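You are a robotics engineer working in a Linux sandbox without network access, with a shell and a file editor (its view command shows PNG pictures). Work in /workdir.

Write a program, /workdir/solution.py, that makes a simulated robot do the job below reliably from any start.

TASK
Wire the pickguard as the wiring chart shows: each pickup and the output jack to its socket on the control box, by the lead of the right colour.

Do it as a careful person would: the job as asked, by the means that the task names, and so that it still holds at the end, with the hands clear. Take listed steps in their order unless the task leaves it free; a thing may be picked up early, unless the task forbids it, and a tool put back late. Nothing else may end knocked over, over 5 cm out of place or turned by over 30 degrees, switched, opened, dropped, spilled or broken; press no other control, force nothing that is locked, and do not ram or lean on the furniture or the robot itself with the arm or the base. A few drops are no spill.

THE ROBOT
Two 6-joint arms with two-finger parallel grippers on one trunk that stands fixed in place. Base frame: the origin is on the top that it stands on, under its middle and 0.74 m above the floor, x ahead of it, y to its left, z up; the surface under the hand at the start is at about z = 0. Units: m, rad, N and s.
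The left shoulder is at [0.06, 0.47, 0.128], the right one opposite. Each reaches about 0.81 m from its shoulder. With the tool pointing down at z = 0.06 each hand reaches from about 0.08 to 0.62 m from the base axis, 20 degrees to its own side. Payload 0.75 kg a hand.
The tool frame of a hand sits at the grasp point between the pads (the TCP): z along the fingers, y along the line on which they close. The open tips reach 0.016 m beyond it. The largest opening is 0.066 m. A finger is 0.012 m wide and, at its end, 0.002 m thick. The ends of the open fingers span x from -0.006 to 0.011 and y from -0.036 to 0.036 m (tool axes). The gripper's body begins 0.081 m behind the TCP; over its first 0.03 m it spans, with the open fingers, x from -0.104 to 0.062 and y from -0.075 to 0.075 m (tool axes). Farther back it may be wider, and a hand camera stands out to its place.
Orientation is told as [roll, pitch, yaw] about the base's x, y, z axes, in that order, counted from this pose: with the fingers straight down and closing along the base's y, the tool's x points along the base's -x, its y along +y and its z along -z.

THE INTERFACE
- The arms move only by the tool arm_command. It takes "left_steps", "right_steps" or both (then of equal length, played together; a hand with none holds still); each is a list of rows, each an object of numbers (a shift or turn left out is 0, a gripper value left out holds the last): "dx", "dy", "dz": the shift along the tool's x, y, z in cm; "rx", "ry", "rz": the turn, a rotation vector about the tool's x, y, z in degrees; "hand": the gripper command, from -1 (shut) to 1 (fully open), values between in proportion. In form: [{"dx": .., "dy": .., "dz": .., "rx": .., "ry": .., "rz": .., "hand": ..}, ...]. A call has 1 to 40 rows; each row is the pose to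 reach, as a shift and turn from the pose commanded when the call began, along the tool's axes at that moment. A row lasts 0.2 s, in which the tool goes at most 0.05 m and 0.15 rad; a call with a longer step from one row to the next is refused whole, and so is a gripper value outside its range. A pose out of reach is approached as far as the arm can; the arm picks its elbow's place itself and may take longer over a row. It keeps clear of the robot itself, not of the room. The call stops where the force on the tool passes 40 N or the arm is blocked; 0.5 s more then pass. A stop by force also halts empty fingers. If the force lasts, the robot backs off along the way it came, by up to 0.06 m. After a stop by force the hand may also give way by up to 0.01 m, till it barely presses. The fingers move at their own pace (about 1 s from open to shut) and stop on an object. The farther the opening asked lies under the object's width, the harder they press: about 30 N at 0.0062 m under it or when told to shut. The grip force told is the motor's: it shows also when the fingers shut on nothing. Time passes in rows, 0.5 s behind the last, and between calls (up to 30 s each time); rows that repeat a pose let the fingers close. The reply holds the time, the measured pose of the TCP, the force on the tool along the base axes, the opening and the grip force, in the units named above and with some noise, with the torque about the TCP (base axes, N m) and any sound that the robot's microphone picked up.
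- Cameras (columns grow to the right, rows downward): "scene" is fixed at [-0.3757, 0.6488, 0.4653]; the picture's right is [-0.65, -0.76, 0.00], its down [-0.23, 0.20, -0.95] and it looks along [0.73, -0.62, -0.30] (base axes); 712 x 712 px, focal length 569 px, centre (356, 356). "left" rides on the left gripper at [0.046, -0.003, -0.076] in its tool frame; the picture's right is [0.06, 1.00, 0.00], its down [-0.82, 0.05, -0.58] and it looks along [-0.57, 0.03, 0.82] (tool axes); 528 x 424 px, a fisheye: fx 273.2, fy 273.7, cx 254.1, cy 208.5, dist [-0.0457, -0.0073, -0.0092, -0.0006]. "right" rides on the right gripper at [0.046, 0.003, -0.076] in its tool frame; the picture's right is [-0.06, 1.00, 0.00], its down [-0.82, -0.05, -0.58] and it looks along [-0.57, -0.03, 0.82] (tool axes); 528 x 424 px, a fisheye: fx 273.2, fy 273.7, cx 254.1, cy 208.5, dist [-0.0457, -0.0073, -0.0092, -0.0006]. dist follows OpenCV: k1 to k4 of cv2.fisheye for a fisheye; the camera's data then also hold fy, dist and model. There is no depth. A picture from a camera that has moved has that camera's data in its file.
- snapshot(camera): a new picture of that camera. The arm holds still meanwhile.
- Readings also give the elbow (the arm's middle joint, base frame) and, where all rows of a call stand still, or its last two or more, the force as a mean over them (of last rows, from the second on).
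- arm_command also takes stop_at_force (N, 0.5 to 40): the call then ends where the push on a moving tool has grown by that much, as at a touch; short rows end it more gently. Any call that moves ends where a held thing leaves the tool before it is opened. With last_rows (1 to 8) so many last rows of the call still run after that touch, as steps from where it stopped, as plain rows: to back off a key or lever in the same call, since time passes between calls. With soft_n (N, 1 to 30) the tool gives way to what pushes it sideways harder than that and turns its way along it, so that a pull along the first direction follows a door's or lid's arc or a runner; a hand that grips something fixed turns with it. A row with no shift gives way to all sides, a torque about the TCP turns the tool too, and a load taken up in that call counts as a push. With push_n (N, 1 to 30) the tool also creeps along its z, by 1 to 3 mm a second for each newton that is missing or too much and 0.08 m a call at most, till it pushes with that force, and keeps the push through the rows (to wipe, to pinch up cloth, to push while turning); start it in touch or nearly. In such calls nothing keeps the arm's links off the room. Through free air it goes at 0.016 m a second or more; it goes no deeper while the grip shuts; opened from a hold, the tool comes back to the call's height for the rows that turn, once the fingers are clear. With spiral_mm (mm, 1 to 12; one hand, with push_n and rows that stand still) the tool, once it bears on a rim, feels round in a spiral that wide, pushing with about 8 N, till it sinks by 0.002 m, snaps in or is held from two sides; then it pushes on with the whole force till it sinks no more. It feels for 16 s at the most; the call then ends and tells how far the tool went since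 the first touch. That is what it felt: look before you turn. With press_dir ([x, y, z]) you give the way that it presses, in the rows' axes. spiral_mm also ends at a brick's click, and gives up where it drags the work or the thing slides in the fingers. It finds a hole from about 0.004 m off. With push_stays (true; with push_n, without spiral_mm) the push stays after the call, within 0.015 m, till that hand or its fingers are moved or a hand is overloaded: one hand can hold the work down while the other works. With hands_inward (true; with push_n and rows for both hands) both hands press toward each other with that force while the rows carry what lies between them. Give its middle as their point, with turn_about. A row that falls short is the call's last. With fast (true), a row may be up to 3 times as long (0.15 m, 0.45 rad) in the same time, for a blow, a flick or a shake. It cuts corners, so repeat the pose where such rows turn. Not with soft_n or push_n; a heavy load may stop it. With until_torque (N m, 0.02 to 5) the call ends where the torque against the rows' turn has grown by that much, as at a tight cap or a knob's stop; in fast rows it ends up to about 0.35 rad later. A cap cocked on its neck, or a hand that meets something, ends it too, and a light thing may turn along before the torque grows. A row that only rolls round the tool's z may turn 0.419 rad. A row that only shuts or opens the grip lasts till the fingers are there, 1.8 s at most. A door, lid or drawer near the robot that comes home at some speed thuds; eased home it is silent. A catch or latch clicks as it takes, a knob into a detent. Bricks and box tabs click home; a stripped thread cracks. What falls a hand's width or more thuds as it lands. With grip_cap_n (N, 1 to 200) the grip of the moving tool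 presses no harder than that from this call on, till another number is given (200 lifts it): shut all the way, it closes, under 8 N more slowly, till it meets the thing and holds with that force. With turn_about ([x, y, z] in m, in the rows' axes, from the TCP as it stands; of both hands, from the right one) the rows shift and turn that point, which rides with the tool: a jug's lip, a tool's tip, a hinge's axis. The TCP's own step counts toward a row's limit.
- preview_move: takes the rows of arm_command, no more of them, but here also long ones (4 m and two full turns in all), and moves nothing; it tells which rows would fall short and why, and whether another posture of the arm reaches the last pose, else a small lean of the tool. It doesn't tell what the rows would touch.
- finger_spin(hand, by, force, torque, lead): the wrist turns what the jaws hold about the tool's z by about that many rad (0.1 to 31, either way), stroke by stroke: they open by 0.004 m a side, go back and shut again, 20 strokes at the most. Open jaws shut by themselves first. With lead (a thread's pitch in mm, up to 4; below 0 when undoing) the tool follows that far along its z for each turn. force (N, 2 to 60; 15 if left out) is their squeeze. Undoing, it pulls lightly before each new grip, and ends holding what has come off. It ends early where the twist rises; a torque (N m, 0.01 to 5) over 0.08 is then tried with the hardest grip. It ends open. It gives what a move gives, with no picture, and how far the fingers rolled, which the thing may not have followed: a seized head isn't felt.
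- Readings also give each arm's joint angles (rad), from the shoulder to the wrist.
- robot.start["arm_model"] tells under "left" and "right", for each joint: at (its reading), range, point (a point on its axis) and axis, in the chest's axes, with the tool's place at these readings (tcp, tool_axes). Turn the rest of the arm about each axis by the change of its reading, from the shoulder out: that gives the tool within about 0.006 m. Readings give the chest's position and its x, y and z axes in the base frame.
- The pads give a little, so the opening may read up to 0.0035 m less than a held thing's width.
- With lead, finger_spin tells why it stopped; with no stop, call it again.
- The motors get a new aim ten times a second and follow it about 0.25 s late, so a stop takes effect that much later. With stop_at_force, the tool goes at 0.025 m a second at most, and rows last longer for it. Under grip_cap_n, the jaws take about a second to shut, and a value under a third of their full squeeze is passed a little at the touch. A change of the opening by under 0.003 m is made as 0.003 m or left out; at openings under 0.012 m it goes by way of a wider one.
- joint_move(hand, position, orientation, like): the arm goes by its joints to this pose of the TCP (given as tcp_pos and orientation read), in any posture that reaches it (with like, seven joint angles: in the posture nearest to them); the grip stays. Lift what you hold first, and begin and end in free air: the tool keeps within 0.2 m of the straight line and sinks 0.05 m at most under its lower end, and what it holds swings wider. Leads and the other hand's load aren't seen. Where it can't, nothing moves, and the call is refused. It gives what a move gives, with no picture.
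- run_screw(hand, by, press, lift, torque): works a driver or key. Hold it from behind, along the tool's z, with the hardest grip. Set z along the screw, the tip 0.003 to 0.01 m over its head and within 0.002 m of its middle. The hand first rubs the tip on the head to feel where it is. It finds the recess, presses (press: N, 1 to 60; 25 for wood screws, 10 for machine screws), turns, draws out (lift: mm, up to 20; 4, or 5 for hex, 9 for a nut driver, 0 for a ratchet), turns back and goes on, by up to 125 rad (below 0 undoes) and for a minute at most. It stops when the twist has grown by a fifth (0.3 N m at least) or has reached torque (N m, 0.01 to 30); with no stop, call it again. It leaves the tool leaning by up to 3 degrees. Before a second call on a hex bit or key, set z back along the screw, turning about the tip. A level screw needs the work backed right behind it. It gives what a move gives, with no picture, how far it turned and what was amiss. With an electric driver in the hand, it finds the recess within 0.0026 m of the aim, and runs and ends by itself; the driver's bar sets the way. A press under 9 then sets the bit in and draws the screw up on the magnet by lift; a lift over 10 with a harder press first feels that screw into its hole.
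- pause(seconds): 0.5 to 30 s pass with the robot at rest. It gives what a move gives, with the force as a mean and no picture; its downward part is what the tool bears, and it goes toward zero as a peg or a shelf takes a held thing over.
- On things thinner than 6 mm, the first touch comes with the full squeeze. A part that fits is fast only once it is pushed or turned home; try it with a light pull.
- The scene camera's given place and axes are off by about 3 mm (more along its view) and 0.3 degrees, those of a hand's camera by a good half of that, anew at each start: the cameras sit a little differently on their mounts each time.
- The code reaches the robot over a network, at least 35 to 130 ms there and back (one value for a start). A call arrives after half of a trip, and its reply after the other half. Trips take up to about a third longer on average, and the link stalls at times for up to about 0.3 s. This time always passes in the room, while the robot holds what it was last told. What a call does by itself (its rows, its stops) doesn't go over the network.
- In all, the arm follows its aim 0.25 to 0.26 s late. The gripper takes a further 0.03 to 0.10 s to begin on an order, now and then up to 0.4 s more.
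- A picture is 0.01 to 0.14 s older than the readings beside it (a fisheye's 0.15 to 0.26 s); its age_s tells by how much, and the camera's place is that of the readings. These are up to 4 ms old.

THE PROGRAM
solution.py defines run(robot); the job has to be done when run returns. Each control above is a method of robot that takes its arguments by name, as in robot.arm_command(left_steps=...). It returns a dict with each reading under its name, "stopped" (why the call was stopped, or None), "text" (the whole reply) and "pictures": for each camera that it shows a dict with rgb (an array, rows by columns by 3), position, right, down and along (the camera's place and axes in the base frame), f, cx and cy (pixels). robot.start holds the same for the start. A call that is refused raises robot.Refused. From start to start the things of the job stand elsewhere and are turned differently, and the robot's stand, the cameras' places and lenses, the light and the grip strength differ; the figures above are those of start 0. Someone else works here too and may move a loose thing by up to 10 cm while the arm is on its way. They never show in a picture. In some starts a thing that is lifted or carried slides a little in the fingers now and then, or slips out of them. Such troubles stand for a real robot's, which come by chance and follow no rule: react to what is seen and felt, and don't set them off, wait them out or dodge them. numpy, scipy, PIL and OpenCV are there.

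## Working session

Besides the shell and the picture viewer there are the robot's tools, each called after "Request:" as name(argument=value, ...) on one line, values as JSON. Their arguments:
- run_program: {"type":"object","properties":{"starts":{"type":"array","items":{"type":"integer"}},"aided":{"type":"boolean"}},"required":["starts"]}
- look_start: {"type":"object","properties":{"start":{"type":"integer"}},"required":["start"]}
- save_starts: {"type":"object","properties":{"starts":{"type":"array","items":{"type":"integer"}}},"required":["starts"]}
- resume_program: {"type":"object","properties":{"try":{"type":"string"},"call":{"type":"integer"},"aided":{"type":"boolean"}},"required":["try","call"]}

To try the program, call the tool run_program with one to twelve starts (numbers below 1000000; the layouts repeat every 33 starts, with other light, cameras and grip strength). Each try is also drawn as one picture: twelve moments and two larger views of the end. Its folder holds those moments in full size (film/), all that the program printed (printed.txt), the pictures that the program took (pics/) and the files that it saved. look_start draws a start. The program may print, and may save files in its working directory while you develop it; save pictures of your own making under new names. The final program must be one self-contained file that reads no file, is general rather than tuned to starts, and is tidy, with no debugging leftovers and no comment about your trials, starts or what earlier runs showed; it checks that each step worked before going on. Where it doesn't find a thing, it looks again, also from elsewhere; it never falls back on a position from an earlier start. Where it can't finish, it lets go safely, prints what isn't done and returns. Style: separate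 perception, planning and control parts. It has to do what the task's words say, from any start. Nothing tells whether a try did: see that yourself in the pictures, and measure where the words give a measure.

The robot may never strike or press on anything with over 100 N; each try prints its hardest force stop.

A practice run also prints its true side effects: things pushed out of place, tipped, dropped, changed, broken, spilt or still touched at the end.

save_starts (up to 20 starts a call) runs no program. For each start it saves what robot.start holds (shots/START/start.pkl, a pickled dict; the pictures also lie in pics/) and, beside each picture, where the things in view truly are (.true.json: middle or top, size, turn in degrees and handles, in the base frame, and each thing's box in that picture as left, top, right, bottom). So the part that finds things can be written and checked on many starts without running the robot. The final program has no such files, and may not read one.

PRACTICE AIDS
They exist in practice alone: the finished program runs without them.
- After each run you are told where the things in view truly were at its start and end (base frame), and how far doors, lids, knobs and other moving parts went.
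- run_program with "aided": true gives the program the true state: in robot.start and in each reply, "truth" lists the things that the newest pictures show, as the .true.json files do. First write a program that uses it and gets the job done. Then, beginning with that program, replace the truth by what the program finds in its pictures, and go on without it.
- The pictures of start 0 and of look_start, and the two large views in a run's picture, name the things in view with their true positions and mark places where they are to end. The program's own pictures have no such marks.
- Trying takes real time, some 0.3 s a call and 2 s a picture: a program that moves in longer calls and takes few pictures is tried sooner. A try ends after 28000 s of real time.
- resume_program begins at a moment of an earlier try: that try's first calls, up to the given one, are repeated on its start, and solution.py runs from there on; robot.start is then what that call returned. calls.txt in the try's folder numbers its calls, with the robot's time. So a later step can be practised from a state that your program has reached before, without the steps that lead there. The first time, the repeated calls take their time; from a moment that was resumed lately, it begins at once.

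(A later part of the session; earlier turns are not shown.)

```bash
cd /workdir && sed -n 1030,1400p solution.py
```

```text
    def stray(self, arm):
        return np.linalg.norm(self.tip_of(arm)[1:])

    def centre_on(self, arm):
        """Shift the line sideways to where the pin is."""
        self.hole = self.hole + self.axes[:, 1:] @ self.tip_of(arm)[1:]


# ============================================================================
# Control: one arm
# ============================================================================

FULL_OPENING = 0.066
DEAD_BAND = np.array([3.0, 0.0, 7.0, 3.0, 4.0, 3.0]) * 1e-3    # joint lag that friction holds, rad
SHOULDER_BAND = 0.032                                           # the same for the shoulder, per m of reach
STIFFNESS = np.array([75.0, 260.0, 220.0, 55.0, 100.0, 6.3])     # N m per rad of joint lag
JOINT_TOLERANCE = np.array([0.7, 0.7, 0.9, 1.2, 1.2, 2.4]) * 1e-3
JOINT_MARGIN = 0.07
LONGEST_LAG = 0.069     # of the hand behind its aim; an arm that lags more counts as blocked
TOUCH_FORCE = 8.5       # more than the joints' friction shows as the hand sinks


class Unreachable(Exception):
    """The arm can't get to a pose."""


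class Arm:
    """One arm, moved in true poses: joint offsets and joint friction are made up for."""

    def __init__(self, robot, hand):
        self.robot, self.hand, self.side, self.chain = robot, hand, hand.side, hand.chain
        self.clicks = 0     # heard during this arm's moves
        self.read(robot.start)
        self.aim = self.q.copy()

    def read(self, reply):
        self.reply = reply
        self.clicks += "snap" in str(reply.get("heard"))
        self.width = reply[self.side + "_gripper_width"]
        q = np.array(reply[self.side + "_joint angles"])[MOVING_JOINTS]
        position, _, jac = self.chain.forward(q)
        gain = jac[:3].T @ np.linalg.inv(jac[:3] @ jac[:3].T + 0.02 * np.eye(3))
        self.q = q + gain @ (reply[self.side + "_tcp_pos"] - position)

    def look(self):
        self.read(self.robot.pause(seconds=0.5))
        return View(self.hand, self.robot.snapshot(camera=self.side)["pictures"][self.side], self.q, self.width)

    @property
    def position(self):
        return self.chain.forward(self.q + self.hand.offset)[0]

    @property
    def angles(self):
        """True roll, pitch and yaw; the yaw counts whole turns of the wrist."""
        angles = Rotation.from_matrix(self.chain.forward(self.q + self.hand.offset)[1] @ TOOL_DOWN).as_euler("xyz")
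        wound = np.sign(self.chain.axes[0, 2]) * (self.q[0] - self.q[5])
        angles[2] = wound + wrap(angles[2] - wound)
        return angles

    def joints_for(self, position, angles, seed):
        q = self.chain.inverse(position, tool_axes(angles), seed + self.hand.offset)
        if q is None:
            raise Unreachable
        q = q - self.hand.offset
        low, high = self.chain.limits.T
        low, high = np.minimum(low + JOINT_MARGIN, self.q - 0.02), np.maximum(high - JOINT_MARGIN, self.q + 0.02)
        if np.any((q < low) | (q > high)):
            raise Unreachable
        return q

    def path(self, stations, step=0.035, swing=0.13):
        """Joint angles along straight lines through (position, angles) stations."""
        position, angles, q, path = self.position, self.angles, self.q, []
        for to_position, to_angles in stations:
            shift, rotation = np.subtract(to_position, position), np.subtract(to_angles, angles)
            count = int(np.ceil(max(np.linalg.norm(shift) / step, np.linalg.norm(rotation) / swing, 0.01)))
            for part in np.arange(1, count + 1) / count:
                q = self.joints_for(position + part * shift, angles + part * rotation, q)
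                path.append(q)
            position, angles = np.array(to_position, float), np.array(to_angles, float)
        return path

    def can_follow(self, stations):
        """Whether the stations are in reach and clear of the robot's own body."""
        try:
            path = self.path(stations, 0.05, 0.3)
        except Unreachable:
            return False
        path = path[::-1][::1 + len(path) // 40][::-1]
        return "fall short" not in self.robot.preview_move(**{self.side + "_steps": self.rows(path)})["text"]

    def route(self, position, angles, *then, height=TRAVEL_HEIGHT):
        """Stations that lead over the things on the bench to a pose, from which further ones can follow; or None."""
        here, position, now = self.position, np.array(position, float), self.angles
        rise = [lifted(self.hand, here, now, height)] if here[2] < height - 0.01 else []
        over = [lifted(self.hand, position, angles, height)] if position[2] < height - 0.01 else []
        direction = bearing(self.hand, (here + position) / 2)[0]
        open_air = np.r_[self.chain.points[0, :2], height + 0.03] + 0.34 * heading(direction)
        for detour in ([], [(open_air, now), (open_air, angles)]):
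            stations = rise + detour + over + [(position, angles)]
            if self.can_follow(stations + list(then)):
                return stations
        return None

    def go(self, position, angles, opening=None, tolerance=0.015, height=TRAVEL_HEIGHT):
        stations = self.route(position, angles, height=height)
        if stations is None:
            raise Unreachable
        self.move(*stations, opening=opening, tolerance=tolerance)

    def move(self, *stations, opening=None, step=0.035, tolerance=0.004):
        self.play(self.path(stations, step), opening)
        position, angles = stations[-1]
        for _ in range(4):
            if (np.linalg.norm(self.position - position) < tolerance
                    and np.linalg.norm(self.angles - angles) < 0.01 + 8 * tolerance):
                return
            if self.reply["stopped"] or np.linalg.norm(self.position - position) > 0.03:
                raise Unreachable
            self.play([self.joints_for(position, angles, self.q)])

    def draw_back(self):
        """Draw the hand back along its fingers."""
        position = self.position + 0.045 * hand_axes(self.angles)[:, 2]
        self.move(lifted(self.hand, position, self.angles, position[2]), tolerance=0.012)

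    def park(self):
        """Go out of the way with open fingers; by the joints where no straight way is free."""
        position, angles = np.array(PARKED[self.side]), np.zeros(3)
        try:
            self.go(position, angles, opening=FULL_OPENING)
        except Unreachable:
            self.draw_back()
            self.play([self.joints_for(position, angles, self.chain.rest)], FULL_OPENING)

    def touch_down(self, position, angles, deepest):
        """Lower the hand along its fingers to a pose, and at most so far beyond it, till the tips meet something."""
        up = hand_axes(angles)[:, 2]
        self.move((position + 0.022 * up, angles), tolerance=0.003)
        step = 0.0015 if bearing(self.hand, position)[1] > 0.36 else 0.001
        for height in (0.016, 0.012, 0.009, 0.006, *np.arange(0.004, -deepest - 1e-4, -step)):
            self.play([self.joints_for(position + height * up, angles, self.q)])
            lag = (self.position - position) @ up - height
            if self.reply["stopped"] or self.reply[self.side + "_force"] @ up > TOUCH_FORCE or lag > 0.003:
                self.relax()
                return

    def rise_to(self, height):
        """Raise the hand by a few millimetres."""
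        place, angles = np.r_[self.position[:2], height], self.angles
        for _ in range(5):
            if abs(self.position[2] - height) > 0.0006:
                self.play([self.joints_for(place, angles, self.q)])

    def play(self, path, opening=None):
        """Follow a joint path in free air, with each joint's aim ahead by its dead band."""
        q, lead, aims = self.q.copy(), self.aim - self.q, []
        for target in path:
            moves = np.abs(target - q) > JOINT_TOLERANCE
            lead = np.where(moves, np.sign(target - q) * self.band(target), lead)
            q = np.where(moves, target, q)
            aims.append(q + lead)
        before = path[-2] if len(path) > 1 else self.q
        self.send(aims, opening)
        # A joint that has just moved rests at the edge of its dead band, which tells where its aim is.
        band = self.band(self.q)
        lead = np.clip(self.aim - self.q, -band, band)
        self.aim = self.q + np.where((self.q - before) * np.sign(lead) > 0.002, np.sign(lead) * band, lead)

    def band(self, q):
        return DEAD_BAND + np.eye(6)[1] * SHOULDER_BAND * bearing(self.hand, self.chain.forward(q)[0])[1]

    def press(self, position, angles, lead, force, point):
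        """Aim at a pose, and beyond it by the joint lag that makes the hand push with a force at a point.

        Gives whether the arm keeps that up. An overloaded arm may drop its aim without a stop being told.
        """
        q = self.joints_for(position, angles, self.q)
        jac = self.chain.forward(q + self.hand.offset)[2]
        lag = jac.T @ np.r_[force, np.cross(point - position, force)] / STIFFNESS
        self.send([q + lead + lag * LONGEST_LAG / max(np.linalg.norm(jac[:3] @ lag), LONGEST_LAG)])
        asked = STIFFNESS[0] * (self.aim[0] - self.q[0])
        borne = -jac[:, 0] @ np.r_[self.reply[self.side + "_force"], self.reply[self.side + "_ft_torque"]]
        if abs(asked) > 2 and borne / asked < 0.4:
            self.aim = self.q.copy()
            return False
        return not self.reply["stopped"]

    def relax(self):
        self.send([self.q])

    def grip(self, opening):
        self.send([self.aim], opening)
        if self.reply["stopped"]:
            self.send([self.aim], opening)

    def rows(self, aims):
        position, axes, _ = self.chain.forward(self.aim)
        rows = []
        for aim in aims:
            to_position, to_axes, _ = self.chain.forward(aim)
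            values = np.r_[axes.T @ (to_position - position) * 100, np.degrees(rotvec(axes.T @ to_axes))]
            rows.append(dict(zip(("dx", "dy", "dz", "rx", "ry", "rz"), map(float, values))))
        return rows

    def send(self, aims, opening=None):
        """Play joint aims as rows of arm_command, with more put between them where a step would be too long."""
        spaced = [self.aim]
        for aim in aims:
            last = spaced[-1]
            (a, a_axes, _), (b, b_axes, _) = self.chain.forward(last), self.chain.forward(aim)
            count = 1 + int(max(np.linalg.norm(b - a) / 0.046, np.linalg.norm(rotvec(a_axes.T @ b_axes)) / 0.143))
            spaced += [last + (aim - last) * k / count for k in range(1, count + 1)]
        for first in range(1, len(spaced), 18):
            rows = self.rows(spaced[first:first + 18])
            if opening is not None:
                rows = [dict(row, hand=float(np.clip(2 * opening / FULL_OPENING - 1, -1, 1))) for row in rows]
            self.read(self.robot.arm_command(**{self.side + "_steps": rows}))
            self.aim = spaced[first + len(rows) - 1].copy()
            if self.reply["stopped"] or "out of reach" in self.reply["text"]:
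                self.aim = self.q.copy()
                return


# ============================================================================
# Control: the job
# ============================================================================

# What the gripper reads on a plug's body, on a body with a cord beside it, and on a cord.
ON_BODY, ON_BODY_AND_CORD, ON_CORD = (0.0075, 0.0105), (0.0075, 0.0135), (0.0001, 0.004)
PIN_LENGTH = PIN_TIP - BODY_HALF
# The gap up to which a plug counts as home: after a click alone, and after it was taken anew and pushed again.
CLICKED_GAP, HOME_GAP = 0.0006, 0.002
FOREMOST_GRIP = 0.0045  # ahead of the body's middle; fingers farther ahead meet the socket before the plug is home
HOLE_REACH = 0.0023     # how far off its middle a hole still takes the pin
RELEASE_OPENING = 0.02
ATTEMPTS, ROUNDS = 10, 3
# Tries at a socket: whether the plug is taken to be tilted in the fingers, and the aim left of and above the hole.
AIMS = [(True, (0, 0)), (False, (0, 0)), (True, (0, -0.0017)), (True, (0, 0.0017)), (False, (0.0015, 0)),
        (False, (-0.0015, 0))]


def within(value, span):
    return span[0] < value < span[1]


class Job:
    def __init__(self, robot):
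        self.robot = robot
        self.hands = {side: Hand(robot.start, side) for side in ("right", "left")}
        self.arms = {side: Arm(robot, hand) for side, hand in self.hands.items()}
        self.survey = Survey(list(self.hands.values()), (*BOARD_SEARCH[0][:2], 0.0))
        self.board = self.survey.board
        self.filled = set()     # sockets that have a plug in them
        self.allowed_gap = {}   # for the sockets whose plug was pushed all the way
        self.seen = {colour: [] for colour in COLOURS}
        self.tried = []         # grasps
        self.misses = 0         # grasps in a row that got no plug
        self.parked = set()

    # ---- arms

    def use(self, side):
        """An arm, with the other one out of its way."""
        for other in self.arms:
            if other != side:
                self.park(other)
        self.parked.discard(side)
        return self.arms[side]

    def park(self, side):
        if side not in self.parked:
            self.arms[side].park()
            self.parked.add(side)

    def view_from(self, side, position, angles):
        """A view from a hand pose; None if the arm can't get there."""
        arm = self.use(side)
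        try:
            arm.go(position, np.array(angles, float), opening=FULL_OPENING)
        except Unreachable:
            return None
        return arm.look()

    # ---- finding things

    def locate_board(self):
        """Find the board and learn the hands' errors from it; gives whether that worked."""
        for position in BOARD_SEARCH:
            view = self.view_from("right", position, (0, 0, 0))
            if view is not None and self.survey.add(view):
                break
        else:
            return False
        for side, poses in SURVEY_POSES.items():
            for position, angles in poses:
                view = self.view_from(side, self.board.to_base(position), np.add(angles, UP * self.board.pose[2]))
                if view is not None:
                    self.survey.add(view)
            counts = self.survey.refine()
        views = [view for view, _ in self.survey.views]
        for colour in COLOURS:
            self.seen[colour] = distinct([plug for view in views for plug in self.find(find_plugs, view, colour)
                                          if plug.score > 0.75])
        return sum(count > 60 and view.hand.side == "right" for count, view in zip(counts, views)) >= 5

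    def sighting(self, view, colour):
        return Sighting(view, colour, self.board, [plug_in_socket(self.board, socket) for socket in self.filled])

    def find(self, finder, view, colour):
        """The loose plugs or the cords of a colour that a view shows on this part of the bench."""
        return [thing for thing in finder(self.sighting(view, colour), self.board)
                if within(thing.centre[0], (0.05, 0.65)) and within(self.board.to_local(thing.centre)[1], (-0.43, 0.5))
                and not is_plugged_in(thing, self.board, WIRING[colour])]

    def last_seen(self, colour):
        return self.seen[colour][0].centre if self.seen[colour] else self.board.socket(WIRING[colour][0]) - [0.15, 0, 0]

    def search(self, colour):
        """The loose plugs of a lead, looked for first where they were seen last."""
        wanted, plugs = sum(socket not in self.filled for socket in WIRING[colour]), []
        for count, lookout in enumerate(lookouts_near(self.last_seen(colour))):
            view = self.view_from(*lookout)
            if view is not None:
                plugs = distinct(plugs + self.find(find_plugs, view, colour))
            clear = [plug for plug in plugs if plug.score > 0.75]
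            if len(clear) >= (wanted if count < 6 else 1) and self.misses % 4 != 3:
                break
        self.seen[colour] = (clear if len(clear) >= wanted else plugs)[:wanted + 2]
        return self.seen[colour]

    def view_over(self, grasp, sideways):
        """A close view of a grasp's place, from above or from one side; None if the arm can't get there."""
        angles = (0, grasp.lean, grasp.angles[2])
        for part in (1.0, 0.5):
            position = grasp.plug.centre + hand_axes(angles) @ [0.02 * part, sideways * part, 0.085]
            view = self.view_from(grasp.side, position, angles)
            if view is not None:
                return view
        return None

    def inspect(self, grasp, colour):
        """Look at a grasp's plug closely from the sides and from above; gives it and the last sighting, or None."""
        views = [self.view_over(grasp, sideways) for sideways in (0.045, -0.045, 0.0)]
        sightings = [self.sighting(view, colour) for view in views if view is not None]
        if not sightings:
            return None
        starts = [grasp.plug] + nearest(find_plugs(sightings[-1], self.board), grasp.plug.centre, 0.025)[:1]
        plug = max((fit_plug(sightings, start) for start in starts), key=lambda plug: plug.score)
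        return (settled(plug, self.board), sightings[-1]) if plug.score > 0.6 else None

    def gap_at(self, socket, colour):
        """Look at a socket: how far its plug is from home, or None if it has none."""
        clearness, gap = 0.0, None
        for pose in socket_views(self.board, socket):
            view = self.view_from(*pose)
            if view is not None:
                clearness, gap = max((clearness, gap), measure_gap(view, colour, self.board, socket),
                                     key=lambda result: result[0])
            if clearness > 0.75:
                break
        if clearness < 0.45:
            self.filled.discard(socket)
            return None
        self.filled.add(socket)
        return gap

    # ---- taking and laying down
```

```bash
cd /workdir && sed -n 1400,1700p solution.py
```

```text
    def planner(self, colour):
        others = [plug for plugs in self.seen.values() for plug in plugs]
        return LeadPlanner(self.hands, self.board, colour, self.filled, others)

    def approach(self, grasp):
        """The way to a grasp; None if there is none."""
        arm, position, angles = self.use(grasp.side), grasp.position, grasp.angles
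        above = position + 0.05 * hand_axes(angles)[:, 2]
        margin = 0.008 * heading(bearing(arm.hand, above)[0]) + 0.003 * UP
        return arm.route(*lifted(arm.hand, above, angles, above[2]), (position, angles), (position - margin, angles))

    def choose_grasp(self, colour):
        """The best grasp on a loose plug of a lead, after a close look; None if there is none."""
        plugs, inspected, best = self.search(colour), {}, None
        options = self.planner(colour).plug_grasps(plugs, self.tried)
        while options and (best is None or options[0].cost < best.cost):
            grasp = options.pop(0)
            key = grasp.plug, grasp.side
            if inspected.get(key, True) is None or self.approach(grasp) is None:
                continue
            if key not in inspected:
                inspected[key] = self.inspect(grasp, colour)
            if inspected[key] is None:
                continue
            plug, sighting = inspected[key]
            if abs(wrap(plug.yaw - grasp.plug.yaw)) > 0.6:
                # The plug lies otherwise than it seemed to from afar, so its grasps are planned anew.
                inspected[key], inspected[plug, grasp.side] = None, (plug, sighting)
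                options += [new for new in self.planner(colour).plug_grasps([plug], self.tried)
                            if new.side == grasp.side]
                options.sort(key=lambda option: option.cost)
                continue
            grasp.plug = plug
            grasp.fit_fingers(sighting, self.board)
            grasp.cost += 15 * max(grasp.blocked - 0.01, 0)
            if grasp.blocked < 1 and (best is None or grasp.cost < best.cost):
                best = grasp
        return best

    def pick(self, grasp, widths):
        """Carry out a grasp and lift what the fingers got; gives the plug in the hand frame, or None."""
        self.tried.append(grasp)
        arm, angles, position, stations = self.arms[grasp.side], grasp.angles, grasp.position, self.approach(grasp)
        if stations is None:
            return None
        up, level = hand_axes(angles)[:, 2], grasp.plug.pitch == 0
        arm.move(*stations, opening=grasp.opening)
        arm.touch_down(position, angles, 0.005 if level else 0.0)
        x, _, z = (grasp.plug.centre - arm.position) @ hand_axes(arm.angles)
        if level and z > -GRIP_DEPTH - 0.0025:
            z = -GRIP_DEPTH
        held = Plug((x, 0, z), 0.0, grasp.plug.pitch - arm.angles[1])
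        if (arm.position - position) @ up < 0.005:
            if grasp.crowded and level:
                arm.rise_to(min(arm.position[2], position[2] + 0.001) + 2 * CORD_RADIUS)
            arm.grip(0.0)
        elif grasp.aside:
            # A finger found no room between the plug and what lies beside it, so it rakes the plug away from that.
            away = np.sign(grasp.aside) * hand_axes(angles)[:, 1]
            arm.play(arm.path([(position + far * away + 0.003 * up, angles) for far in (0.004, 0.02)], 0.003))
        start = arm.position
        if within(arm.width, widths):
            arm.play([arm.joints_for(start + 0.012 * up, angles, arm.q)])
        if (arm.position - start) @ up > 0.004 and within(arm.width, widths):
            return held
        arm.relax()
        arm.grip(grasp.opening)
        arm.draw_back()
        return None

    def carry_into_open(self, grasp):
        arm = self.arms[grasp.side]
        poses = sliding_poses(self.board, arm.position, arm.angles, grasp)
        if poses and arm.can_follow(poses):
            arm.move(*poses, step=0.01, tolerance=0.01)
        arm.draw_back()
        pose = turning_pose(arm.hand, self.board, arm.position, arm.angles)
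        if pose is not None:
            with contextlib.suppress(Unreachable):
                arm.go(*pose, height=CARRY_HEIGHT)

    def lay_down(self, grasp):
        """Lay what a grasp holds at the best of its places that the arm can get to; gives that place."""
        arm = self.arms[grasp.side]
        for _, position, angles in grasp.places[:60]:
            stations = arm.route(position, angles, height=CARRY_HEIGHT)
            if stations is not None:
                arm.move(*stations, tolerance=0.003)
                break
        place = arm.position
        self.let_go(arm)
        return place

    @staticmethod
    def let_go(arm):
        arm.grip(RELEASE_OPENING)
        arm.draw_back()

    def tug(self, colour):
        """Pull a lead into the open by its cord, to free a plug that can't be taken where it lies."""
        stuck = self.last_seen(colour)
        views = [self.view_from(*lookout) for lookout in lookouts_near(stuck)[:3]]
        cords = distinct([cord for view in views if view is not None for cord in self.find(find_cords, view, colour)])
        options = filter(self.approach, self.planner(colour).cord_grasps(cords, stuck, self.tried))
        for grasp in itertools.islice(options, 6):
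            view = self.view_over(grasp, 0.0)
            near = [] if view is None else nearest(self.find(find_cords, view, colour), grasp.plug.centre, 0.02)
            if not near:
                continue
            grasp.plug = Plug(near[0].centre, grasp.plug.yaw + wrap(2 * (near[0].yaw - grasp.plug.yaw)) / 2, 0.0)
            grasp.fit_fingers(self.sighting(view, colour), self.board)
            if grasp.blocked < 0.2 and not grasp.crowded and self.pick(grasp, ON_CORD) is not None:
                self.lay_down(grasp)
                return

    # ---- plugging in

    def plug_in(self, expected, colour, socket):
        """Bring the held plug's pin into the socket and push it home; gives whether the pin went in."""
        arm, before = self.arms["right"], Line(self.board, socket, expected)
        clicks = arm.clicks
        arm.go(*before.pose(-0.035, 0.012), height=CARRY_HEIGHT)
        for tilted, aim in AIMS:
            arm.move(before.pose(-0.035), tolerance=0.003)
            held = find_held(arm.look(), colour, expected)
            if not within(arm.width, ON_BODY):
                return False
            line = Line(self.board, socket, as_tilted(held, expected) if tilted else held, aim)
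            if arm.can_follow([line.pose(-0.022), line.pose(PIN_LENGTH)]) and self.enter(arm, line):
                if arm.clicks > clicks and held.centre[0] > -FOREMOST_GRIP:
                    self.allowed_gap[socket] = CLICKED_GAP
                self.let_go(arm)
                return True
        return False

    def enter(self, arm, line):
        """Try one line, again where the arm strays from it; backs off if the pin misses. Gives whether it went in."""
        arm.play(arm.path([line.pose(-0.022)], 0.004))
        for tries_left in reversed(range(4)):
            self.glide(arm, line)
            if tries_left and line.stray(arm) > 0.0014:
                continue
            lead = arm.aim - arm.q
            entered = self.push(arm, line, lead, (0.0, 8.0), 0.005)
            if entered:
                line.centre_on(arm)
                self.push(arm, line, lead, (6.0, 18.0), PIN_LENGTH + 0.003, rocking=6)
            strayed = line.stray(arm) > HOLE_REACH
            arm.relax()
            if entered:
                return True
            arm.move((arm.position - 0.012 * line.axis, arm.angles), step=0.004, tolerance=0.01)
            if not strayed:
                break
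        return False

    @staticmethod
    def glide(arm, line):
        """Bring the pin up to the socket in ever shorter steps."""
        for depth in (-0.014, -0.008):
            arm.play(arm.path([line.pose(depth)], 0.004))
        for depth in (-0.005, -0.004, -0.003, -0.002):
            arm.play([arm.joints_for(*line.pose(depth), arm.q)])
            if depth > -0.004 and line.stray(arm) < 0.0008:
                return

    @staticmethod
    def push(arm, line, lead, forces, deepest, rocking=0):
        """Push along a line, harder each time it sticks, till just after a click or to a depth; gives whether it did.

        A hard push bends the arm aside, and then the pin binds: it is steered back, so many times at the full force.
        """
        force, steering, clicks = forces[0], np.zeros(2), arm.clicks
        for _ in range(40):
            before, clicked = line.tip_of(arm)[0], arm.clicks > clicks
            pressing = arm.press(*line.pose(before + 0.002), lead, line.axes @ np.r_[force, steering], line.hole)
            tip = line.tip_of(arm)
            if clicked or tip[0] > deepest:
                return True
            if not pressing or arm.width < 0.002 or (tip[0] < 0.0015 and line.stray(arm) > HOLE_REACH):
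                return False
            if tip[0] - before < 0.0007:
                rocking -= force >= forces[1]
                if rocking < 0:
                    return False
                if force >= 14:
                    steering = np.clip(steering - 2500 * tip[1:], -6, 6)
                force = min(force + 2, forces[1])
        return False

    def push_home(self, socket, gap, by_boot):
        """Take a plug that hangs in its socket anew, by its body or behind its shoulder, and push it home."""
        arm = self.use("right")
        line = Line(self.board, socket, Plug((-BOOT_MIDDLE * by_boot, 0, -GRIP_DEPTH), 0.0, 0.0))
        depth = PIN_LENGTH - gap
        arm.go(*line.pose(depth - 0.006, 0.03), opening=RELEASE_OPENING, height=CARRY_HEIGHT)
        arm.move(line.pose(depth - 0.006), tolerance=0.002)
        for back in (0.003, 0.0):
            arm.play([arm.joints_for(*line.pose(depth - back), arm.q)])
        lead = arm.aim - arm.q
        arm.grip(0.0)
        line.centre_on(arm)
        self.push(arm, line, lead, (4.0, 20.0), PIN_LENGTH + 0.004, rocking=10)
        self.allowed_gap[socket] = HOME_GAP
        arm.relax()
        self.let_go(arm)

    # ---- the whole

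    def fetch(self, socket, colour):
        """Take a loose plug, and either plug it in or lay it ready for that."""
        grasp, held = self.choose_grasp(colour), None
        if grasp is not None:
            # A plug with another cord beside it is first moved clear of that, but only twice in a row.
            grasp.crowded &= sum(other.crowded for other in self.tried[-2:]) < 2
            held = self.pick(grasp, ON_BODY_AND_CORD)
        if held is None:
            self.misses += 1
            if grasp is None or self.misses % 3 == 0:
                self.tug(colour)
            return
        self.misses, arm = 0, self.arms[grasp.side]
        self.seen[colour] = [plug for plug in self.seen[colour]
                             if np.linalg.norm(plug.centre - grasp.plug.centre) > 0.02]
        self.carry_into_open(grasp)
        if grasp.ready_to_insert and within(arm.width, ON_BODY):
            self.filled.add(socket)
            self.allowed_gap.pop(socket, None)
            with contextlib.suppress(Unreachable):
                if self.plug_in(held, colour, socket):
                    return
        place = self.lay_down(grasp) if within(arm.width, ON_BODY_AND_CORD) else arm.position
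        self.seen[colour].insert(0, Plug(place, 0.0, 0.0))

    def advance(self, socket, colour, attempt):
        """Do what a socket needs next; gives whether its plug was seen to be home."""
        gap = self.gap_at(socket, colour) if socket in self.filled else None
        if gap is None:
            self.fetch(socket, colour)
        elif gap < self.allowed_gap.get(socket, -np.inf):
            return True
        else:
            self.push_home(socket, gap, by_boot=attempt % 2 == 1)
        return False

    def is_home(self, socket, colour):
        gap = self.gap_at(socket, colour)
        return gap is not None and gap < HOME_GAP

    def safely(self, step, *arguments):
        """Do a step; if an arm can't follow, leave whatever the hands hold and lift them clear."""
        try:
            return step(*arguments)
        except (Unreachable, self.robot.Refused):
            for side in self.arms.keys() - self.parked:
                with contextlib.suppress(Unreachable, self.robot.Refused):
                    self.let_go(self.arms[side])
                with contextlib.suppress(Unreachable, self.robot.Refused):
                    self.park(side)
            return None

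    def do(self):
        """Do the job; gives what is left undone."""
        if not self.safely(self.locate_board):
            return ["the pickguard was not found"]
        undone = ends = [(socket, colour) for colour, sockets in WIRING.items() for socket in sockets]
        for _ in range(ROUNDS):
            for socket, colour in undone:
                for attempt in range(ATTEMPTS):
                    if self.safely(self.advance, socket, colour, attempt):
                        break
            undone = [end for end in ends if not self.safely(self.is_home, *end)]
            if not undone:
                break
        return [f"the {colour} plug is not home in {socket}" for socket, colour in undone]


def run(robot):
    job = Job(robot)
    undone = job.do()
    for side in job.arms:
        job.safely(job.park, side)
    print("Not done: " + "; ".join(undone) if undone else "All four leads are plugged in as the chart shows.")
```

Request:
run_program(starts=[112,113,114,115,116,117,118,119,120,121])

```text
start 112: the program ran to its end; ended at 667 s after 766 calls; force stops 0; side effects: none; picture: runs/031_start112/film.png
truly, at the start (base frame, m): white lead middle [0.249, -0.048, 0.002]; white plug middle [0.147, -0.035, 0.005], turned 71.0 degrees; white plug middle [0.161, 0.005, 0.005], turned 71.0 degrees; yellow lead middle [0.296, -0.236, 0.002]; yellow plug middle [0.248, -0.162, 0.005], turned 29.0 degrees; yellow plug middle [0.285, -0.142, 0.005], turned 29.0 degrees; blue lead middle [0.265, -0.42, 0.002]; blue plug middle [0.237, -0.349, 0.005], turned 16.0 degrees; blue plug middle [0.278, -0.337, 0.005], turned 16.0 degrees; red lead middle [0.355, -0.491, 0.002]; red plug middle [0.28, -0.488, 0.005], turned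 71.0 degrees; red plug middle [0.293, -0.448, 0.005], turned 71.0 degrees; bracing leaflet middle [0.633, 0.545, 0.133], turned -90.0 degrees; long tone bar middle [0.315, 0.32, 0.007], turned 0.0 degrees; bridge plate middle [0.435, 0.26, 0.01], turned 0.0 degrees; short tone bar middle [0.305, 0.28, 0.006], turned 0.0 degrees
truly, at the end (base frame, m): white lead middle [0.323, -0.132, 0.031]; white plug middle [0.393, -0.05, 0.038], turned 89.0 degrees; white plug middle [0.394, -0.216, 0.039], turned -90.0 degrees; yellow lead middle [0.313, -0.172, 0.02]; yellow plug middle [0.394, -0.103, 0.039], turned -90.0 degrees; yellow plug middle [0.394, -0.25, 0.038], turned -90.0 degrees; blue lead middle [0.325, -0.22, 0.02]; blue plug middle [0.394, -0.156, 0.038], turned -90.0 degrees; blue plug middle [0.394, -0.284, 0.038], turned -90.0 degrees; red lead middle [0.327, -0.36, 0.05]; red plug middle [0.394, -0.41, 0.038], turned 71.0 degrees; red plug middle [0.394, -0.318, 0.039], turned 90.0 degrees; long tone bar middle [0.315, 0.32, 0.007], turned 0.0 degrees; short tone bar middle [0.305, 0.28, 0.006], turned 0.0 degrees; finger brace middle [0.29, 0.24, 0.005], turned 0.0 degrees; finger brace middle [0.295, 0.205, 0.005], turned -2.0 degrees
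All four leads are plugged in as the chart shows.

start 113: the program ran to its end; ended at 746 s after 828 calls; force stops 0; side effects: none; picture: runs/031_start113/film.png
truly, at the start (base frame, m): white lead middle [0.418, 0.228, 0.002]; white plug middle [0.351, 0.15, 0.005], turned 127.0 degrees; white plug middle [0.325, 0.183, 0.005], turned 127.0 degrees; yellow lead middle [0.211, -0.143, 0.002]; yellow plug middle [0.155, -0.068, 0.005], turned 23.0 degrees; yellow plug middle [0.194, -0.052, 0.005], turned 23.0 degrees; blue lead middle [0.273, -0.321, 0.002]; blue plug middle [0.253, -0.243, 0.005], turned -1.0 degrees; blue plug middle [0.295, -0.243, 0.005], turned -1.0 degrees; red lead middle [0.294, -0.477, 0.002]; red plug middle [0.22, -0.463, 0.005], turned 63.0 degrees; red plug middle [0.239, -0.425, 0.005], turned 63.0 degrees; finger brace middle [0.295, 0.255, 0.005], turned -2.0 degrees; finger brace middle [0.29, 0.29, 0.005], turned 0.0 degrees; short tone bar middle [0.305, 0.33, 0.006], turned 0.0 degrees; wiring chart middle [0.634, -0.16, 0.133], turned -90.0 degrees
truly, at the end (base frame, m): white lead middle [0.331, -0.088, 0.037]; white plug middle [0.393, 0.0, 0.039], turned 90.0 degrees; white plug middle [0.393, -0.166, 0.038], turned -91.0 degrees; yellow lead middle [0.312, -0.127, 0.02]; yellow plug middle [0.393, -0.053, 0.039], turned -90.0 degrees; yellow plug middle [0.393, -0.2, 0.038], turned -90.0 degrees; blue lead middle [0.325, -0.172, 0.02]; blue plug middle [0.393, -0.106, 0.038], turned -90.0 degrees; blue plug middle [0.393, -0.234, 0.038], turned -90.0 degrees; red lead middle [0.367, -0.316, 0.025]; red plug middle [0.393, -0.36, 0.038], turned -90.0 degrees; red plug middle [0.393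, -0.268, 0.038], turned -90.0 degrees; long tone bar middle [0.315, 0.37, 0.007], turned 0.0 degrees; short tone bar middle [0.305, 0.33, 0.006], turned 0.0 degrees; finger brace middle [0.29, 0.29, 0.005], turned 0.0 degrees; finger brace middle [0.295, 0.255, 0.005], turned -2.0 degrees
All four leads are plugged in as the chart shows.

start 114: the program ran to its end; ended at 734 s after 982 calls; force stops 0; side effects: none; picture: runs/031_start114/film.png
truly, at the start (base frame, m): white lead middle [0.289, 0.138, 0.002]; white plug middle [0.195, 0.097, 0.005], turned 102.0 degrees; white plug middle [0.186, 0.138, 0.005], turned 102.0 degrees; yellow lead middle [0.206, -0.067, 0.002]; yellow plug middle [0.171, 0.019, 0.005], turned 9.0 degrees; yellow plug middle [0.212, 0.026, 0.005], turned 9.0 degrees; blue lead middle [0.291, -0.399, 0.002]; blue plug middle [0.255, -0.328, 0.005], turned 12.0 degrees; blue plug middle [0.296, -0.319, 0.005], turned 12.0 degrees; red lead middle [0.376, -0.416, 0.003]; red plug middle [0.322, -0.462, 0.005], turned 124.0 degrees; red plug middle [0.299, -0.428, 0.005], turned 122.0 degrees; long tone bar middle [0.315, 0.37, 0.007], turned 0.0 degrees; bridge plate middle [0.435, 0.31, 0.01], turned 0.0 degrees; plate rest middle [0.435, 0.31, 0.004], turned -90.0 degrees; short tone bar middle [0.305, 0.33, 0.006], turned 0.0 degrees
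truly, at the end (base frame, m): white lead middle [0.317, -0.078, 0.029]; white plug middle [0.393, 0.0, 0.038], turned 91.0 degrees; white plug middle [0.394, -0.166, 0.039], turned -90.0 degrees; yellow lead middle [0.315, -0.13, 0.017]; yellow plug middle [0.394, -0.053, 0.038], turned -90.0 degrees; yellow plug middle [0.393, -0.2, 0.038], turned -90.0 degrees; blue lead middle [0.325, -0.172, 0.02]; blue plug middle [0.394, -0.106, 0.038], turned -90.0 degrees; blue plug middle [0.393, -0.234, 0.038], turned -90.0 degrees; red lead middle [0.335, -0.298, 0.027]; red plug middle [0.394, -0.268, 0.039], turned -90.0 degrees; red plug middle [0.394, -0.36, 0.038], turned -21.0 degrees; long tone bar middle [0.315, 0.37, 0.007], turned 0.0 degrees; short tone bar middle [0.305, 0.33, 0.006], turned 0.0 degrees; finger brace middle [0.29, 0.29, 0.005], turned 0.0 degrees; finger brace middle [0.295, 0.255, 0.005], turned -2.0 degrees
All four leads are plugged in as the chart shows.

start 115: the program ran to its end; ended at 956 s after 1078 calls; force stops 0; side effects: none; picture: runs/031_start115/film.png
truly, at the start (base frame, m): white lead middle [0.262, 0.102, 0.002]; white plug middle [0.159, 0.114, 0.005], turned 69.0 degrees; white plug middle [0.174, 0.153, 0.005], turned 69.0 degrees; yellow lead middle [0.167, -0.076, 0.002]; yellow plug middle [0.193, 0.013, 0.005], turned -29.0 degrees; yellow plug middle [0.229, -0.007, 0.005], turned -29.0 degrees; blue lead middle [0.179, -0.31, 0.002]; blue plug middle [0.193, -0.231, 0.005], turned -25.0 degrees; blue plug middle [0.231, -0.249, 0.005], turned -25.0 degrees; red lead middle [0.274, -0.412, 0.002]; red plug middle [0.203, -0.431, 0.005], turned 92.0 degrees; red plug middle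 [0.201, -0.389, 0.005], turned 92.0 degrees; bridge plate middle [0.385, 0.31, 0.01], turned 0.0 degrees; bracing leaflet middle [0.583, 0.595, 0.133], turned -90.0 degrees; plate rest middle [0.385, 0.31, 0.004], turned -90.0 degrees; long tone bar middle [0.265, 0.37, 0.007], turned 0.0 degrees
truly, at the end (base frame, m): white lead middle [0.279, -0.075, 0.036]; white plug middle [0.343, 0.001, 0.039], turned 89.0 degrees; white plug middle [0.344, -0.166, 0.039], turned -90.0 degrees; yellow lead middle [0.263, -0.127, 0.02]; yellow plug middle [0.343, -0.053, 0.038], turned -90.0 degrees; yellow plug middle [0.344, -0.2, 0.038], turned -90.0 degrees; blue lead middle [0.274, -0.171, 0.024]; blue plug middle [0.343, -0.106, 0.039], turned -90.0 degrees; blue plug middle [0.344, -0.234, 0.038], turned -90.0 degrees; red lead middle [0.287, -0.317, 0.024]; red plug middle [0.344, -0.36, 0.039], turned -90.0 degrees; red plug middle [0.344, -0.268, 0.038], turned -90.0 degrees; long tone bar middle [0.265, 0.37, 0.007], turned 0.0 degrees; short tone bar middle [0.255, 0.33, 0.006], turned 0.0 degrees; finger brace middle [0.24, 0.29, 0.005], turned 0.0 degrees; bridge plate middle [0.385, 0.31, 0.01], turned 0.0 degrees
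All four leads are plugged in as the chart shows.

start 116: the program ran to its end; ended at 751 s after 864 calls; force stops 0; side effects: none; picture: runs/031_start116/film.png
truly, at the start (base frame, m): white lead middle [0.387, 0.22, 0.002]; white plug middle [0.311, 0.149, 0.005], turned 121.0 degrees; white plug middle [0.29, 0.186, 0.005], turned 121.0 degrees; yellow lead middle [0.268, -0.081, 0.002]; yellow plug middle [0.248, 0.01, 0.005], turned -1.0 degrees; yellow plug middle [0.29, 0.009, 0.005], turned -1.0 degrees; blue lead middle [0.289, -0.237, 0.002]; blue plug middle [0.243, -0.17, 0.005], turned 20.0 degrees; blue plug middle [0.283, -0.156, 0.005], turned 20.0 degrees; red lead middle [0.434, -0.472, 0.002]; red plug middle [0.366, -0.504, 0.005], turned 99.0 degrees; red plug middle [0.359, -0.462, 0.005], turned 99.0 degrees; finger brace middle [0.295, 0.255, 0.005], turned -2.0 degrees; finger brace middle [0.29, 0.29, 0.005], turned 0.0 degrees; short tone bar middle [0.305, 0.33, 0.006], turned 0.0 degrees; bridge plate middle [0.435, 0.31, 0.01], turned 0.0 degrees
truly, at the end (base frame, m): white lead middle [0.352, -0.09, 0.043]; white plug middle [0.393, 0.0, 0.038], turned 89.0 degrees; white plug middle [0.393, -0.166, 0.038], turned -90.0 degrees; yellow lead middle [0.312, -0.127, 0.02]; yellow plug middle [0.394, -0.053, 0.038], turned -90.0 degrees; yellow plug middle [0.394, -0.2, 0.038], turned -90.0 degrees; blue lead middle [0.324, -0.171, 0.023]; blue plug middle [0.394, -0.106, 0.039], turned -90.0 degrees; blue plug middle [0.393, -0.234, 0.038], turned -90.0 degrees; red lead middle [0.327, -0.309, 0.049]; red plug middle [0.394, -0.36, 0.039], turned 82.0 degrees; red plug middle [0.394, -0.268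, 0.039], turned 90.0 degrees; long tone bar middle [0.315, 0.37, 0.007], turned 0.0 degrees; short tone bar middle [0.305, 0.33, 0.006], turned 0.0 degrees; finger brace middle [0.29, 0.29, 0.005], turned 0.0 degrees; finger brace middle [0.295, 0.255, 0.005], turned -2.0 degrees
All four leads are plugged in as the chart shows.

start 117: the program ran to its end; ended at 866 s after 989 calls; force stops 0; side effects: none; picture: runs/031_start117/film.png
truly, at the start (base frame, m): white lead middle [0.488, 0.106, 0.002]; white plug middle [0.388, 0.135, 0.005], turned 58.0 degrees; white plug middle [0.41, 0.17, 0.005], turned 58.0 degrees; yellow lead middle [0.231, -0.126, 0.002]; yellow plug middle [0.156, -0.067, 0.005], turned 31.0 degrees; yellow plug middle [0.192, -0.045, 0.005], turned 31.0 degrees; blue lead middle [0.224, -0.255, 0.002]; blue plug middle [0.222, -0.174, 0.005], turned -13.0 degrees; blue plug middle [0.263, -0.184, 0.005], turned -13.0 degrees; red lead middle [0.231, -0.349, 0.002]; red plug middle [0.18, -0.405, 0.005], turned 121.0 degrees; red plug middle [0.158, -0.369, 0.005], turned 121.0 degrees; long tone bar middle [0.315, 0.37, 0.007], turned 0.0 degrees; bridge plate middle [0.435, 0.31, 0.01], turned 0.0 degrees; bracing leaflet middle [0.633, 0.595, 0.133], turned -90.0 degrees; plate rest middle [0.435, 0.31, 0.004], turned -90.0 degrees
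truly, at the end (base frame, m): white lead middle [0.39, -0.094, 0.041]; white plug middle [0.393, 0.0, 0.038], turned 89.0 degrees; white plug middle [0.394, -0.166, 0.039], turned -90.0 degrees; yellow lead middle [0.312, -0.131, 0.022]; yellow plug middle [0.393, -0.053, 0.038], turned -90.0 degrees; yellow plug middle [0.394, -0.2, 0.039], turned -90.0 degrees; blue lead middle [0.323, -0.171, 0.024]; blue plug middle [0.394, -0.106, 0.038], turned -90.0 degrees; blue plug middle [0.394, -0.234, 0.039], turned -90.0 degrees; red lead middle [0.326, -0.307, 0.027]; red plug middle [0.394, -0.268, 0.039], turned -90.0 degrees; red plug middle [0.394, -0.36, 0.038], turned -90.0 degrees; long tone bar middle [0.315, 0.37, 0.007], turned 0.0 degrees; short tone bar middle [0.305, 0.33, 0.006], turned 0.0 degrees; finger brace middle [0.29, 0.29, 0.005], turned 0.0 degrees; finger brace middle [0.295, 0.255, 0.005], turned -2.0 degrees
All four leads are plugged in as the chart shows.

start 118: the program ran to its end; ended at 845 s after 983 calls; force stops 0; side effects: none; picture: runs/031_start118/film.png
truly, at the start (base frame, m): white lead middle [0.26, 0.2, 0.002]; white plug middle [0.193, 0.124, 0.005], turned 130.0 degrees; white plug middle [0.166, 0.157, 0.005], turned 130.0 degrees; yellow lead middle [0.188, -0.026, 0.002]; yellow plug middle [0.204, 0.066, 0.005], turned -23.0 degrees; yellow plug middle [0.243, 0.049, 0.005], turned -23.0 degrees; blue lead middle [0.254, -0.344, 0.002]; blue plug middle [0.234, -0.266, 0.005], turned 0.0 degrees; blue plug middle [0.276, -0.267, 0.005], turned 0.0 degrees; red lead middle [0.317, -0.477, 0.002]; red plug middle [0.243, -0.46, 0.005], turned 61.0 degrees; red plug middle [0.263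, -0.423, 0.005], turned 61.0 degrees; long tone bar middle [0.315, 0.37, 0.007], turned 0.0 degrees; bridge plate middle [0.435, 0.31, 0.01], turned 0.0 degrees; plate rest middle [0.435, 0.31, 0.004], turned -90.0 degrees; short tone bar middle [0.305, 0.33, 0.006], turned 0.0 degrees
truly, at the end (base frame, m): white lead middle [0.33, -0.082, 0.038]; white plug middle [0.393, 0.0, 0.038], turned 89.0 degrees; white plug middle [0.393, -0.166, 0.039], turned -90.0 degrees; yellow lead middle [0.313, -0.127, 0.019]; yellow plug middle [0.393, -0.053, 0.039], turned -90.0 degrees; yellow plug middle [0.393, -0.2, 0.038], turned -90.0 degrees; blue lead middle [0.325, -0.171, 0.02]; blue plug middle [0.393, -0.106, 0.039], turned -90.0 degrees; blue plug middle [0.393, -0.234, 0.039], turned -90.0 degrees; red lead middle [0.335, -0.324, 0.027]; red plug middle [0.393, -0.36, 0.038], turned -90.0 degrees; red plug middle [0.393, -0.268, 0.039], turned -90.0 degrees; long tone bar middle [0.315, 0.37, 0.007], turned 0.0 degrees; finger brace middle [0.29, 0.29, 0.005], turned 0.0 degrees; finger brace middle [0.295, 0.255, 0.005], turned -1.0 degrees; bridge plate middle [0.435, 0.31, 0.01], turned 0.0 degrees
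All four leads are plugged in as the chart shows.

start 119: the program ran to its end; ended at 797 s after 877 calls; force stops 0; side effects: none; picture: runs/031_start119/film.png
truly, at the start (base frame, m): white lead middle [0.265, 0.174, 0.002]; white plug middle [0.184, 0.111, 0.005], turned 116.0 degrees; white plug middle [0.166, 0.149, 0.005], turned 116.0 degrees; yellow lead middle [0.23, -0.166, 0.002]; yellow plug middle [0.16, -0.104, 0.005], turned 35.0 degrees; yellow plug middle [0.195, -0.08, 0.005], turned 35.0 degrees; blue lead middle [0.213, -0.324, 0.002]; blue plug middle [0.231, -0.245, 0.005], turned -28.0 degrees; blue plug middle [0.268, -0.264, 0.005], turned -28.0 degrees; red lead middle [0.31, -0.474, 0.002]; red plug middle [0.238, -0.45, 0.005], turned 55.0 degrees; red plug middle [0.262, -0.415, 0.005], turned 55.0 degrees; long tone bar middle [0.315, 0.37, 0.007], turned 0.0 degrees; bridge plate middle [0.435, 0.31, 0.01], turned 0.0 degrees; plate rest middle [0.435, 0.31, 0.004], turned -90.0 degrees; short tone bar middle [0.305, 0.33, 0.006], turned 0.0 degrees
truly, at the end (base frame, m): white lead middle [0.317, -0.082, 0.033]; white plug middle [0.393, 0.0, 0.038], turned 90.0 degrees; white plug middle [0.393, -0.166, 0.038], turned -90.0 degrees; yellow lead middle [0.313, -0.128, 0.02]; yellow plug middle [0.393, -0.053, 0.039], turned -90.0 degrees; yellow plug middle [0.393, -0.2, 0.039], turned -90.0 degrees; blue lead middle [0.325, -0.172, 0.021]; blue plug middle [0.393, -0.106, 0.038], turned -90.0 degrees; blue plug middle [0.393, -0.234, 0.038], turned -90.0 degrees; red lead middle [0.364, -0.317, 0.025]; red plug middle [0.393, -0.36, 0.039], turned -90.0 degrees; red plug middle [0.393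, -0.268, 0.038], turned -90.0 degrees; long tone bar middle [0.315, 0.37, 0.007], turned 0.0 degrees; short tone bar middle [0.305, 0.33, 0.006], turned 0.0 degrees; finger brace middle [0.29, 0.29, 0.005], turned 0.0 degrees; finger brace middle [0.295, 0.255, 0.005], turned -2.0 degrees
All four leads are plugged in as the chart shows.

start 120: the program ran to its end; ended at 786 s after 925 calls; force stops 0; side effects: none; picture: runs/031_start120/film.png
truly, at the start (base frame, m): white lead middle [0.234, 0.071, 0.002]; white plug middle [0.154, 0.006, 0.005], turned 117.0 degrees; white plug middle [0.135, 0.044, 0.005], turned 117.0 degrees; yellow lead middle [0.187, -0.161, 0.002]; yellow plug middle [0.154, -0.075, 0.005], turned 8.0 degrees; yellow plug middle [0.196, -0.069, 0.005], turned 8.0 degrees; blue lead middle [0.243, -0.257, 0.002]; blue plug middle [0.253, -0.176, 0.005], turned -22.0 degrees; blue plug middle [0.292, -0.192, 0.005], turned -22.0 degrees; red lead middle [0.222, -0.333, 0.002]; red plug middle [0.154, -0.365, 0.005], turned 99.0 degrees; red plug middle [0.147, -0.324, 0.005], turned 99.0 degrees; finger brace middle [0.295, 0.255, 0.005], turned -2.0 degrees; finger brace middle [0.29, 0.29, 0.005], turned 0.0 degrees; short tone bar middle [0.305, 0.33, 0.006], turned 0.0 degrees; wiring chart middle [0.634, -0.16, 0.133], turned -90.0 degrees
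truly, at the end (base frame, m): white lead middle [0.328, -0.088, 0.032]; white plug middle [0.393, 0.0, 0.038], turned 90.0 degrees; white plug middle [0.393, -0.166, 0.039], turned -89.0 degrees; yellow lead middle [0.313, -0.127, 0.02]; yellow plug middle [0.394, -0.053, 0.039], turned -90.0 degrees; yellow plug middle [0.393, -0.2, 0.038], turned -90.0 degrees; blue lead middle [0.325, -0.172, 0.021]; blue plug middle [0.393, -0.106, 0.039], turned -90.0 degrees; blue plug middle [0.393, -0.234, 0.038], turned -90.0 degrees; red lead middle [0.335, -0.323, 0.027]; red plug middle [0.393, -0.36, 0.038], turned -90.0 degrees; red plug middle [0.393, -0.268, 0.039], turned -90.0 degrees; long tone bar middle [0.315, 0.37, 0.007], turned 0.0 degrees; short tone bar middle [0.305, 0.33, 0.006], turned 0.0 degrees; finger brace middle [0.29, 0.29, 0.005], turned 0.0 degrees; finger brace middle [0.295, 0.255, 0.005], turned -2.0 degrees
All four leads are plugged in as the chart shows.

start 121: the program ran to its end; ended at 800 s after 944 calls; force stops 0; side effects: none; picture: runs/031_start121/film.png
truly, at the start (base frame, m): white lead middle [0.325, 0.152, 0.002]; white plug middle [0.222, 0.148, 0.005], turned 80.0 degrees; white plug middle [0.229, 0.189, 0.005], turned 80.0 degrees; yellow lead middle [0.201, -0.157, 0.002]; yellow plug middle [0.228, -0.068, 0.005], turned -30.0 degrees; yellow plug middle [0.264, -0.09, 0.005], turned -30.0 degrees; blue lead middle [0.206, -0.242, 0.003]; blue plug middle [0.196, -0.162, 0.005], turned -7.0 degrees; blue plug middle [0.238, -0.168, 0.005], turned -8.0 degrees; red lead middle [0.438, -0.488, 0.002]; red plug middle [0.366, -0.464, 0.005], turned 55.0 degrees; red plug middle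 [0.39, -0.429, 0.005], turned 55.0 degrees; long tone bar middle [0.315, 0.37, 0.007], turned 0.0 degrees; bridge plate middle [0.435, 0.31, 0.01], turned 0.0 degrees; bracing leaflet middle [0.633, 0.595, 0.133], turned -90.0 degrees; plate rest middle [0.435, 0.31, 0.004], turned -90.0 degrees
truly, at the end (base frame, m): white lead middle [0.324, -0.082, 0.038]; white plug middle [0.393, 0.0, 0.038], turned 90.0 degrees; white plug middle [0.393, -0.166, 0.039], turned -90.0 degrees; yellow lead middle [0.313, -0.127, 0.019]; yellow plug middle [0.393, -0.053, 0.039], turned -90.0 degrees; yellow plug middle [0.394, -0.2, 0.038], turned -90.0 degrees; blue lead middle [0.325, -0.171, 0.022]; blue plug middle [0.394, -0.106, 0.039], turned -90.0 degrees; blue plug middle [0.394, -0.234, 0.038], turned -90.0 degrees; red lead middle [0.365, -0.317, 0.025]; red plug middle [0.394, -0.36, 0.039], turned -90.0 degrees; red plug middle [0.394, -0.268, 0.039], turned -90.0 degrees; long tone bar middle [0.315, 0.37, 0.007], turned 0.0 degrees; finger brace middle [0.295, 0.255, 0.005], turned -2.0 degrees; bridge plate middle [0.435, 0.31, 0.01], turned 0.0 degrees; plate rest middle [0.435, 0.31, 0.004], turned -90.0 degrees
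All four leads are plugged in as the chart shows.
```

```bash
cd /workdir && cp solution.py final_031.py && ls runs/031_start112 && head -c 900 runs/031_start112/calls.txt && cat runs/031_start112/printed.txt && ls runs/031_start112/film
```

```text
calls.txt
film
film.png
pics
printed.txt
solution.py
1 0.1 s preview_move
2 1.6 s arm_command
3 1.7 s preview_move
4 3.7 s arm_command
5 4.8 s pause
6 4.8 s snapshot
7 5.8 s preview_move
8 7.9 s arm_command
9 9.0 s pause
10 9.1 s snapshot
11 9.3 s preview_move
12 11.2 s arm_command
13 12.3 s pause
14 12.4 s snapshot
15 12.7 s preview_move
16 14.7 s arm_command
17 15.7 s pause
18 15.8 s snapshot
19 16.1 s preview_move
20 17.3 s arm_command
21 18.4 s pause
22 18.4 s snapshot
23 18.8 s preview_move
24 20.4 s arm_command
25 21.4 s pause
26 21.5 s snapshot
27 21.8 s preview_move
28 24.4 s arm_command
29 25.4 s pause
30 25.5 s snapshot
31 25.9 s preview_move
32 28.5 s arm_command
33 29.6 s pause
34 29.6 s snapshot
35 30.1 s preview_move
36 32.9 s arm_command
37 34.0 s pause
38 34.0 s snapshot
39 34.5 s preview_move
40 36.5 s arm_command
41 37.5 s pause
42 37.6 s snapshot
43 38.2 s preview_move
44 42.2 s arm_command
45 43.3 s pause
46 43.3 s snapAll four leads are plugged in as the chart shows.
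00_0s.png
01_36s.png
02_59s.png
03_98s.png
04_122s.png
05_169s.png
06_210s.png
07_290s.png
08_360s.png
09_499s.png
10_585s.png
11_667s.png
```

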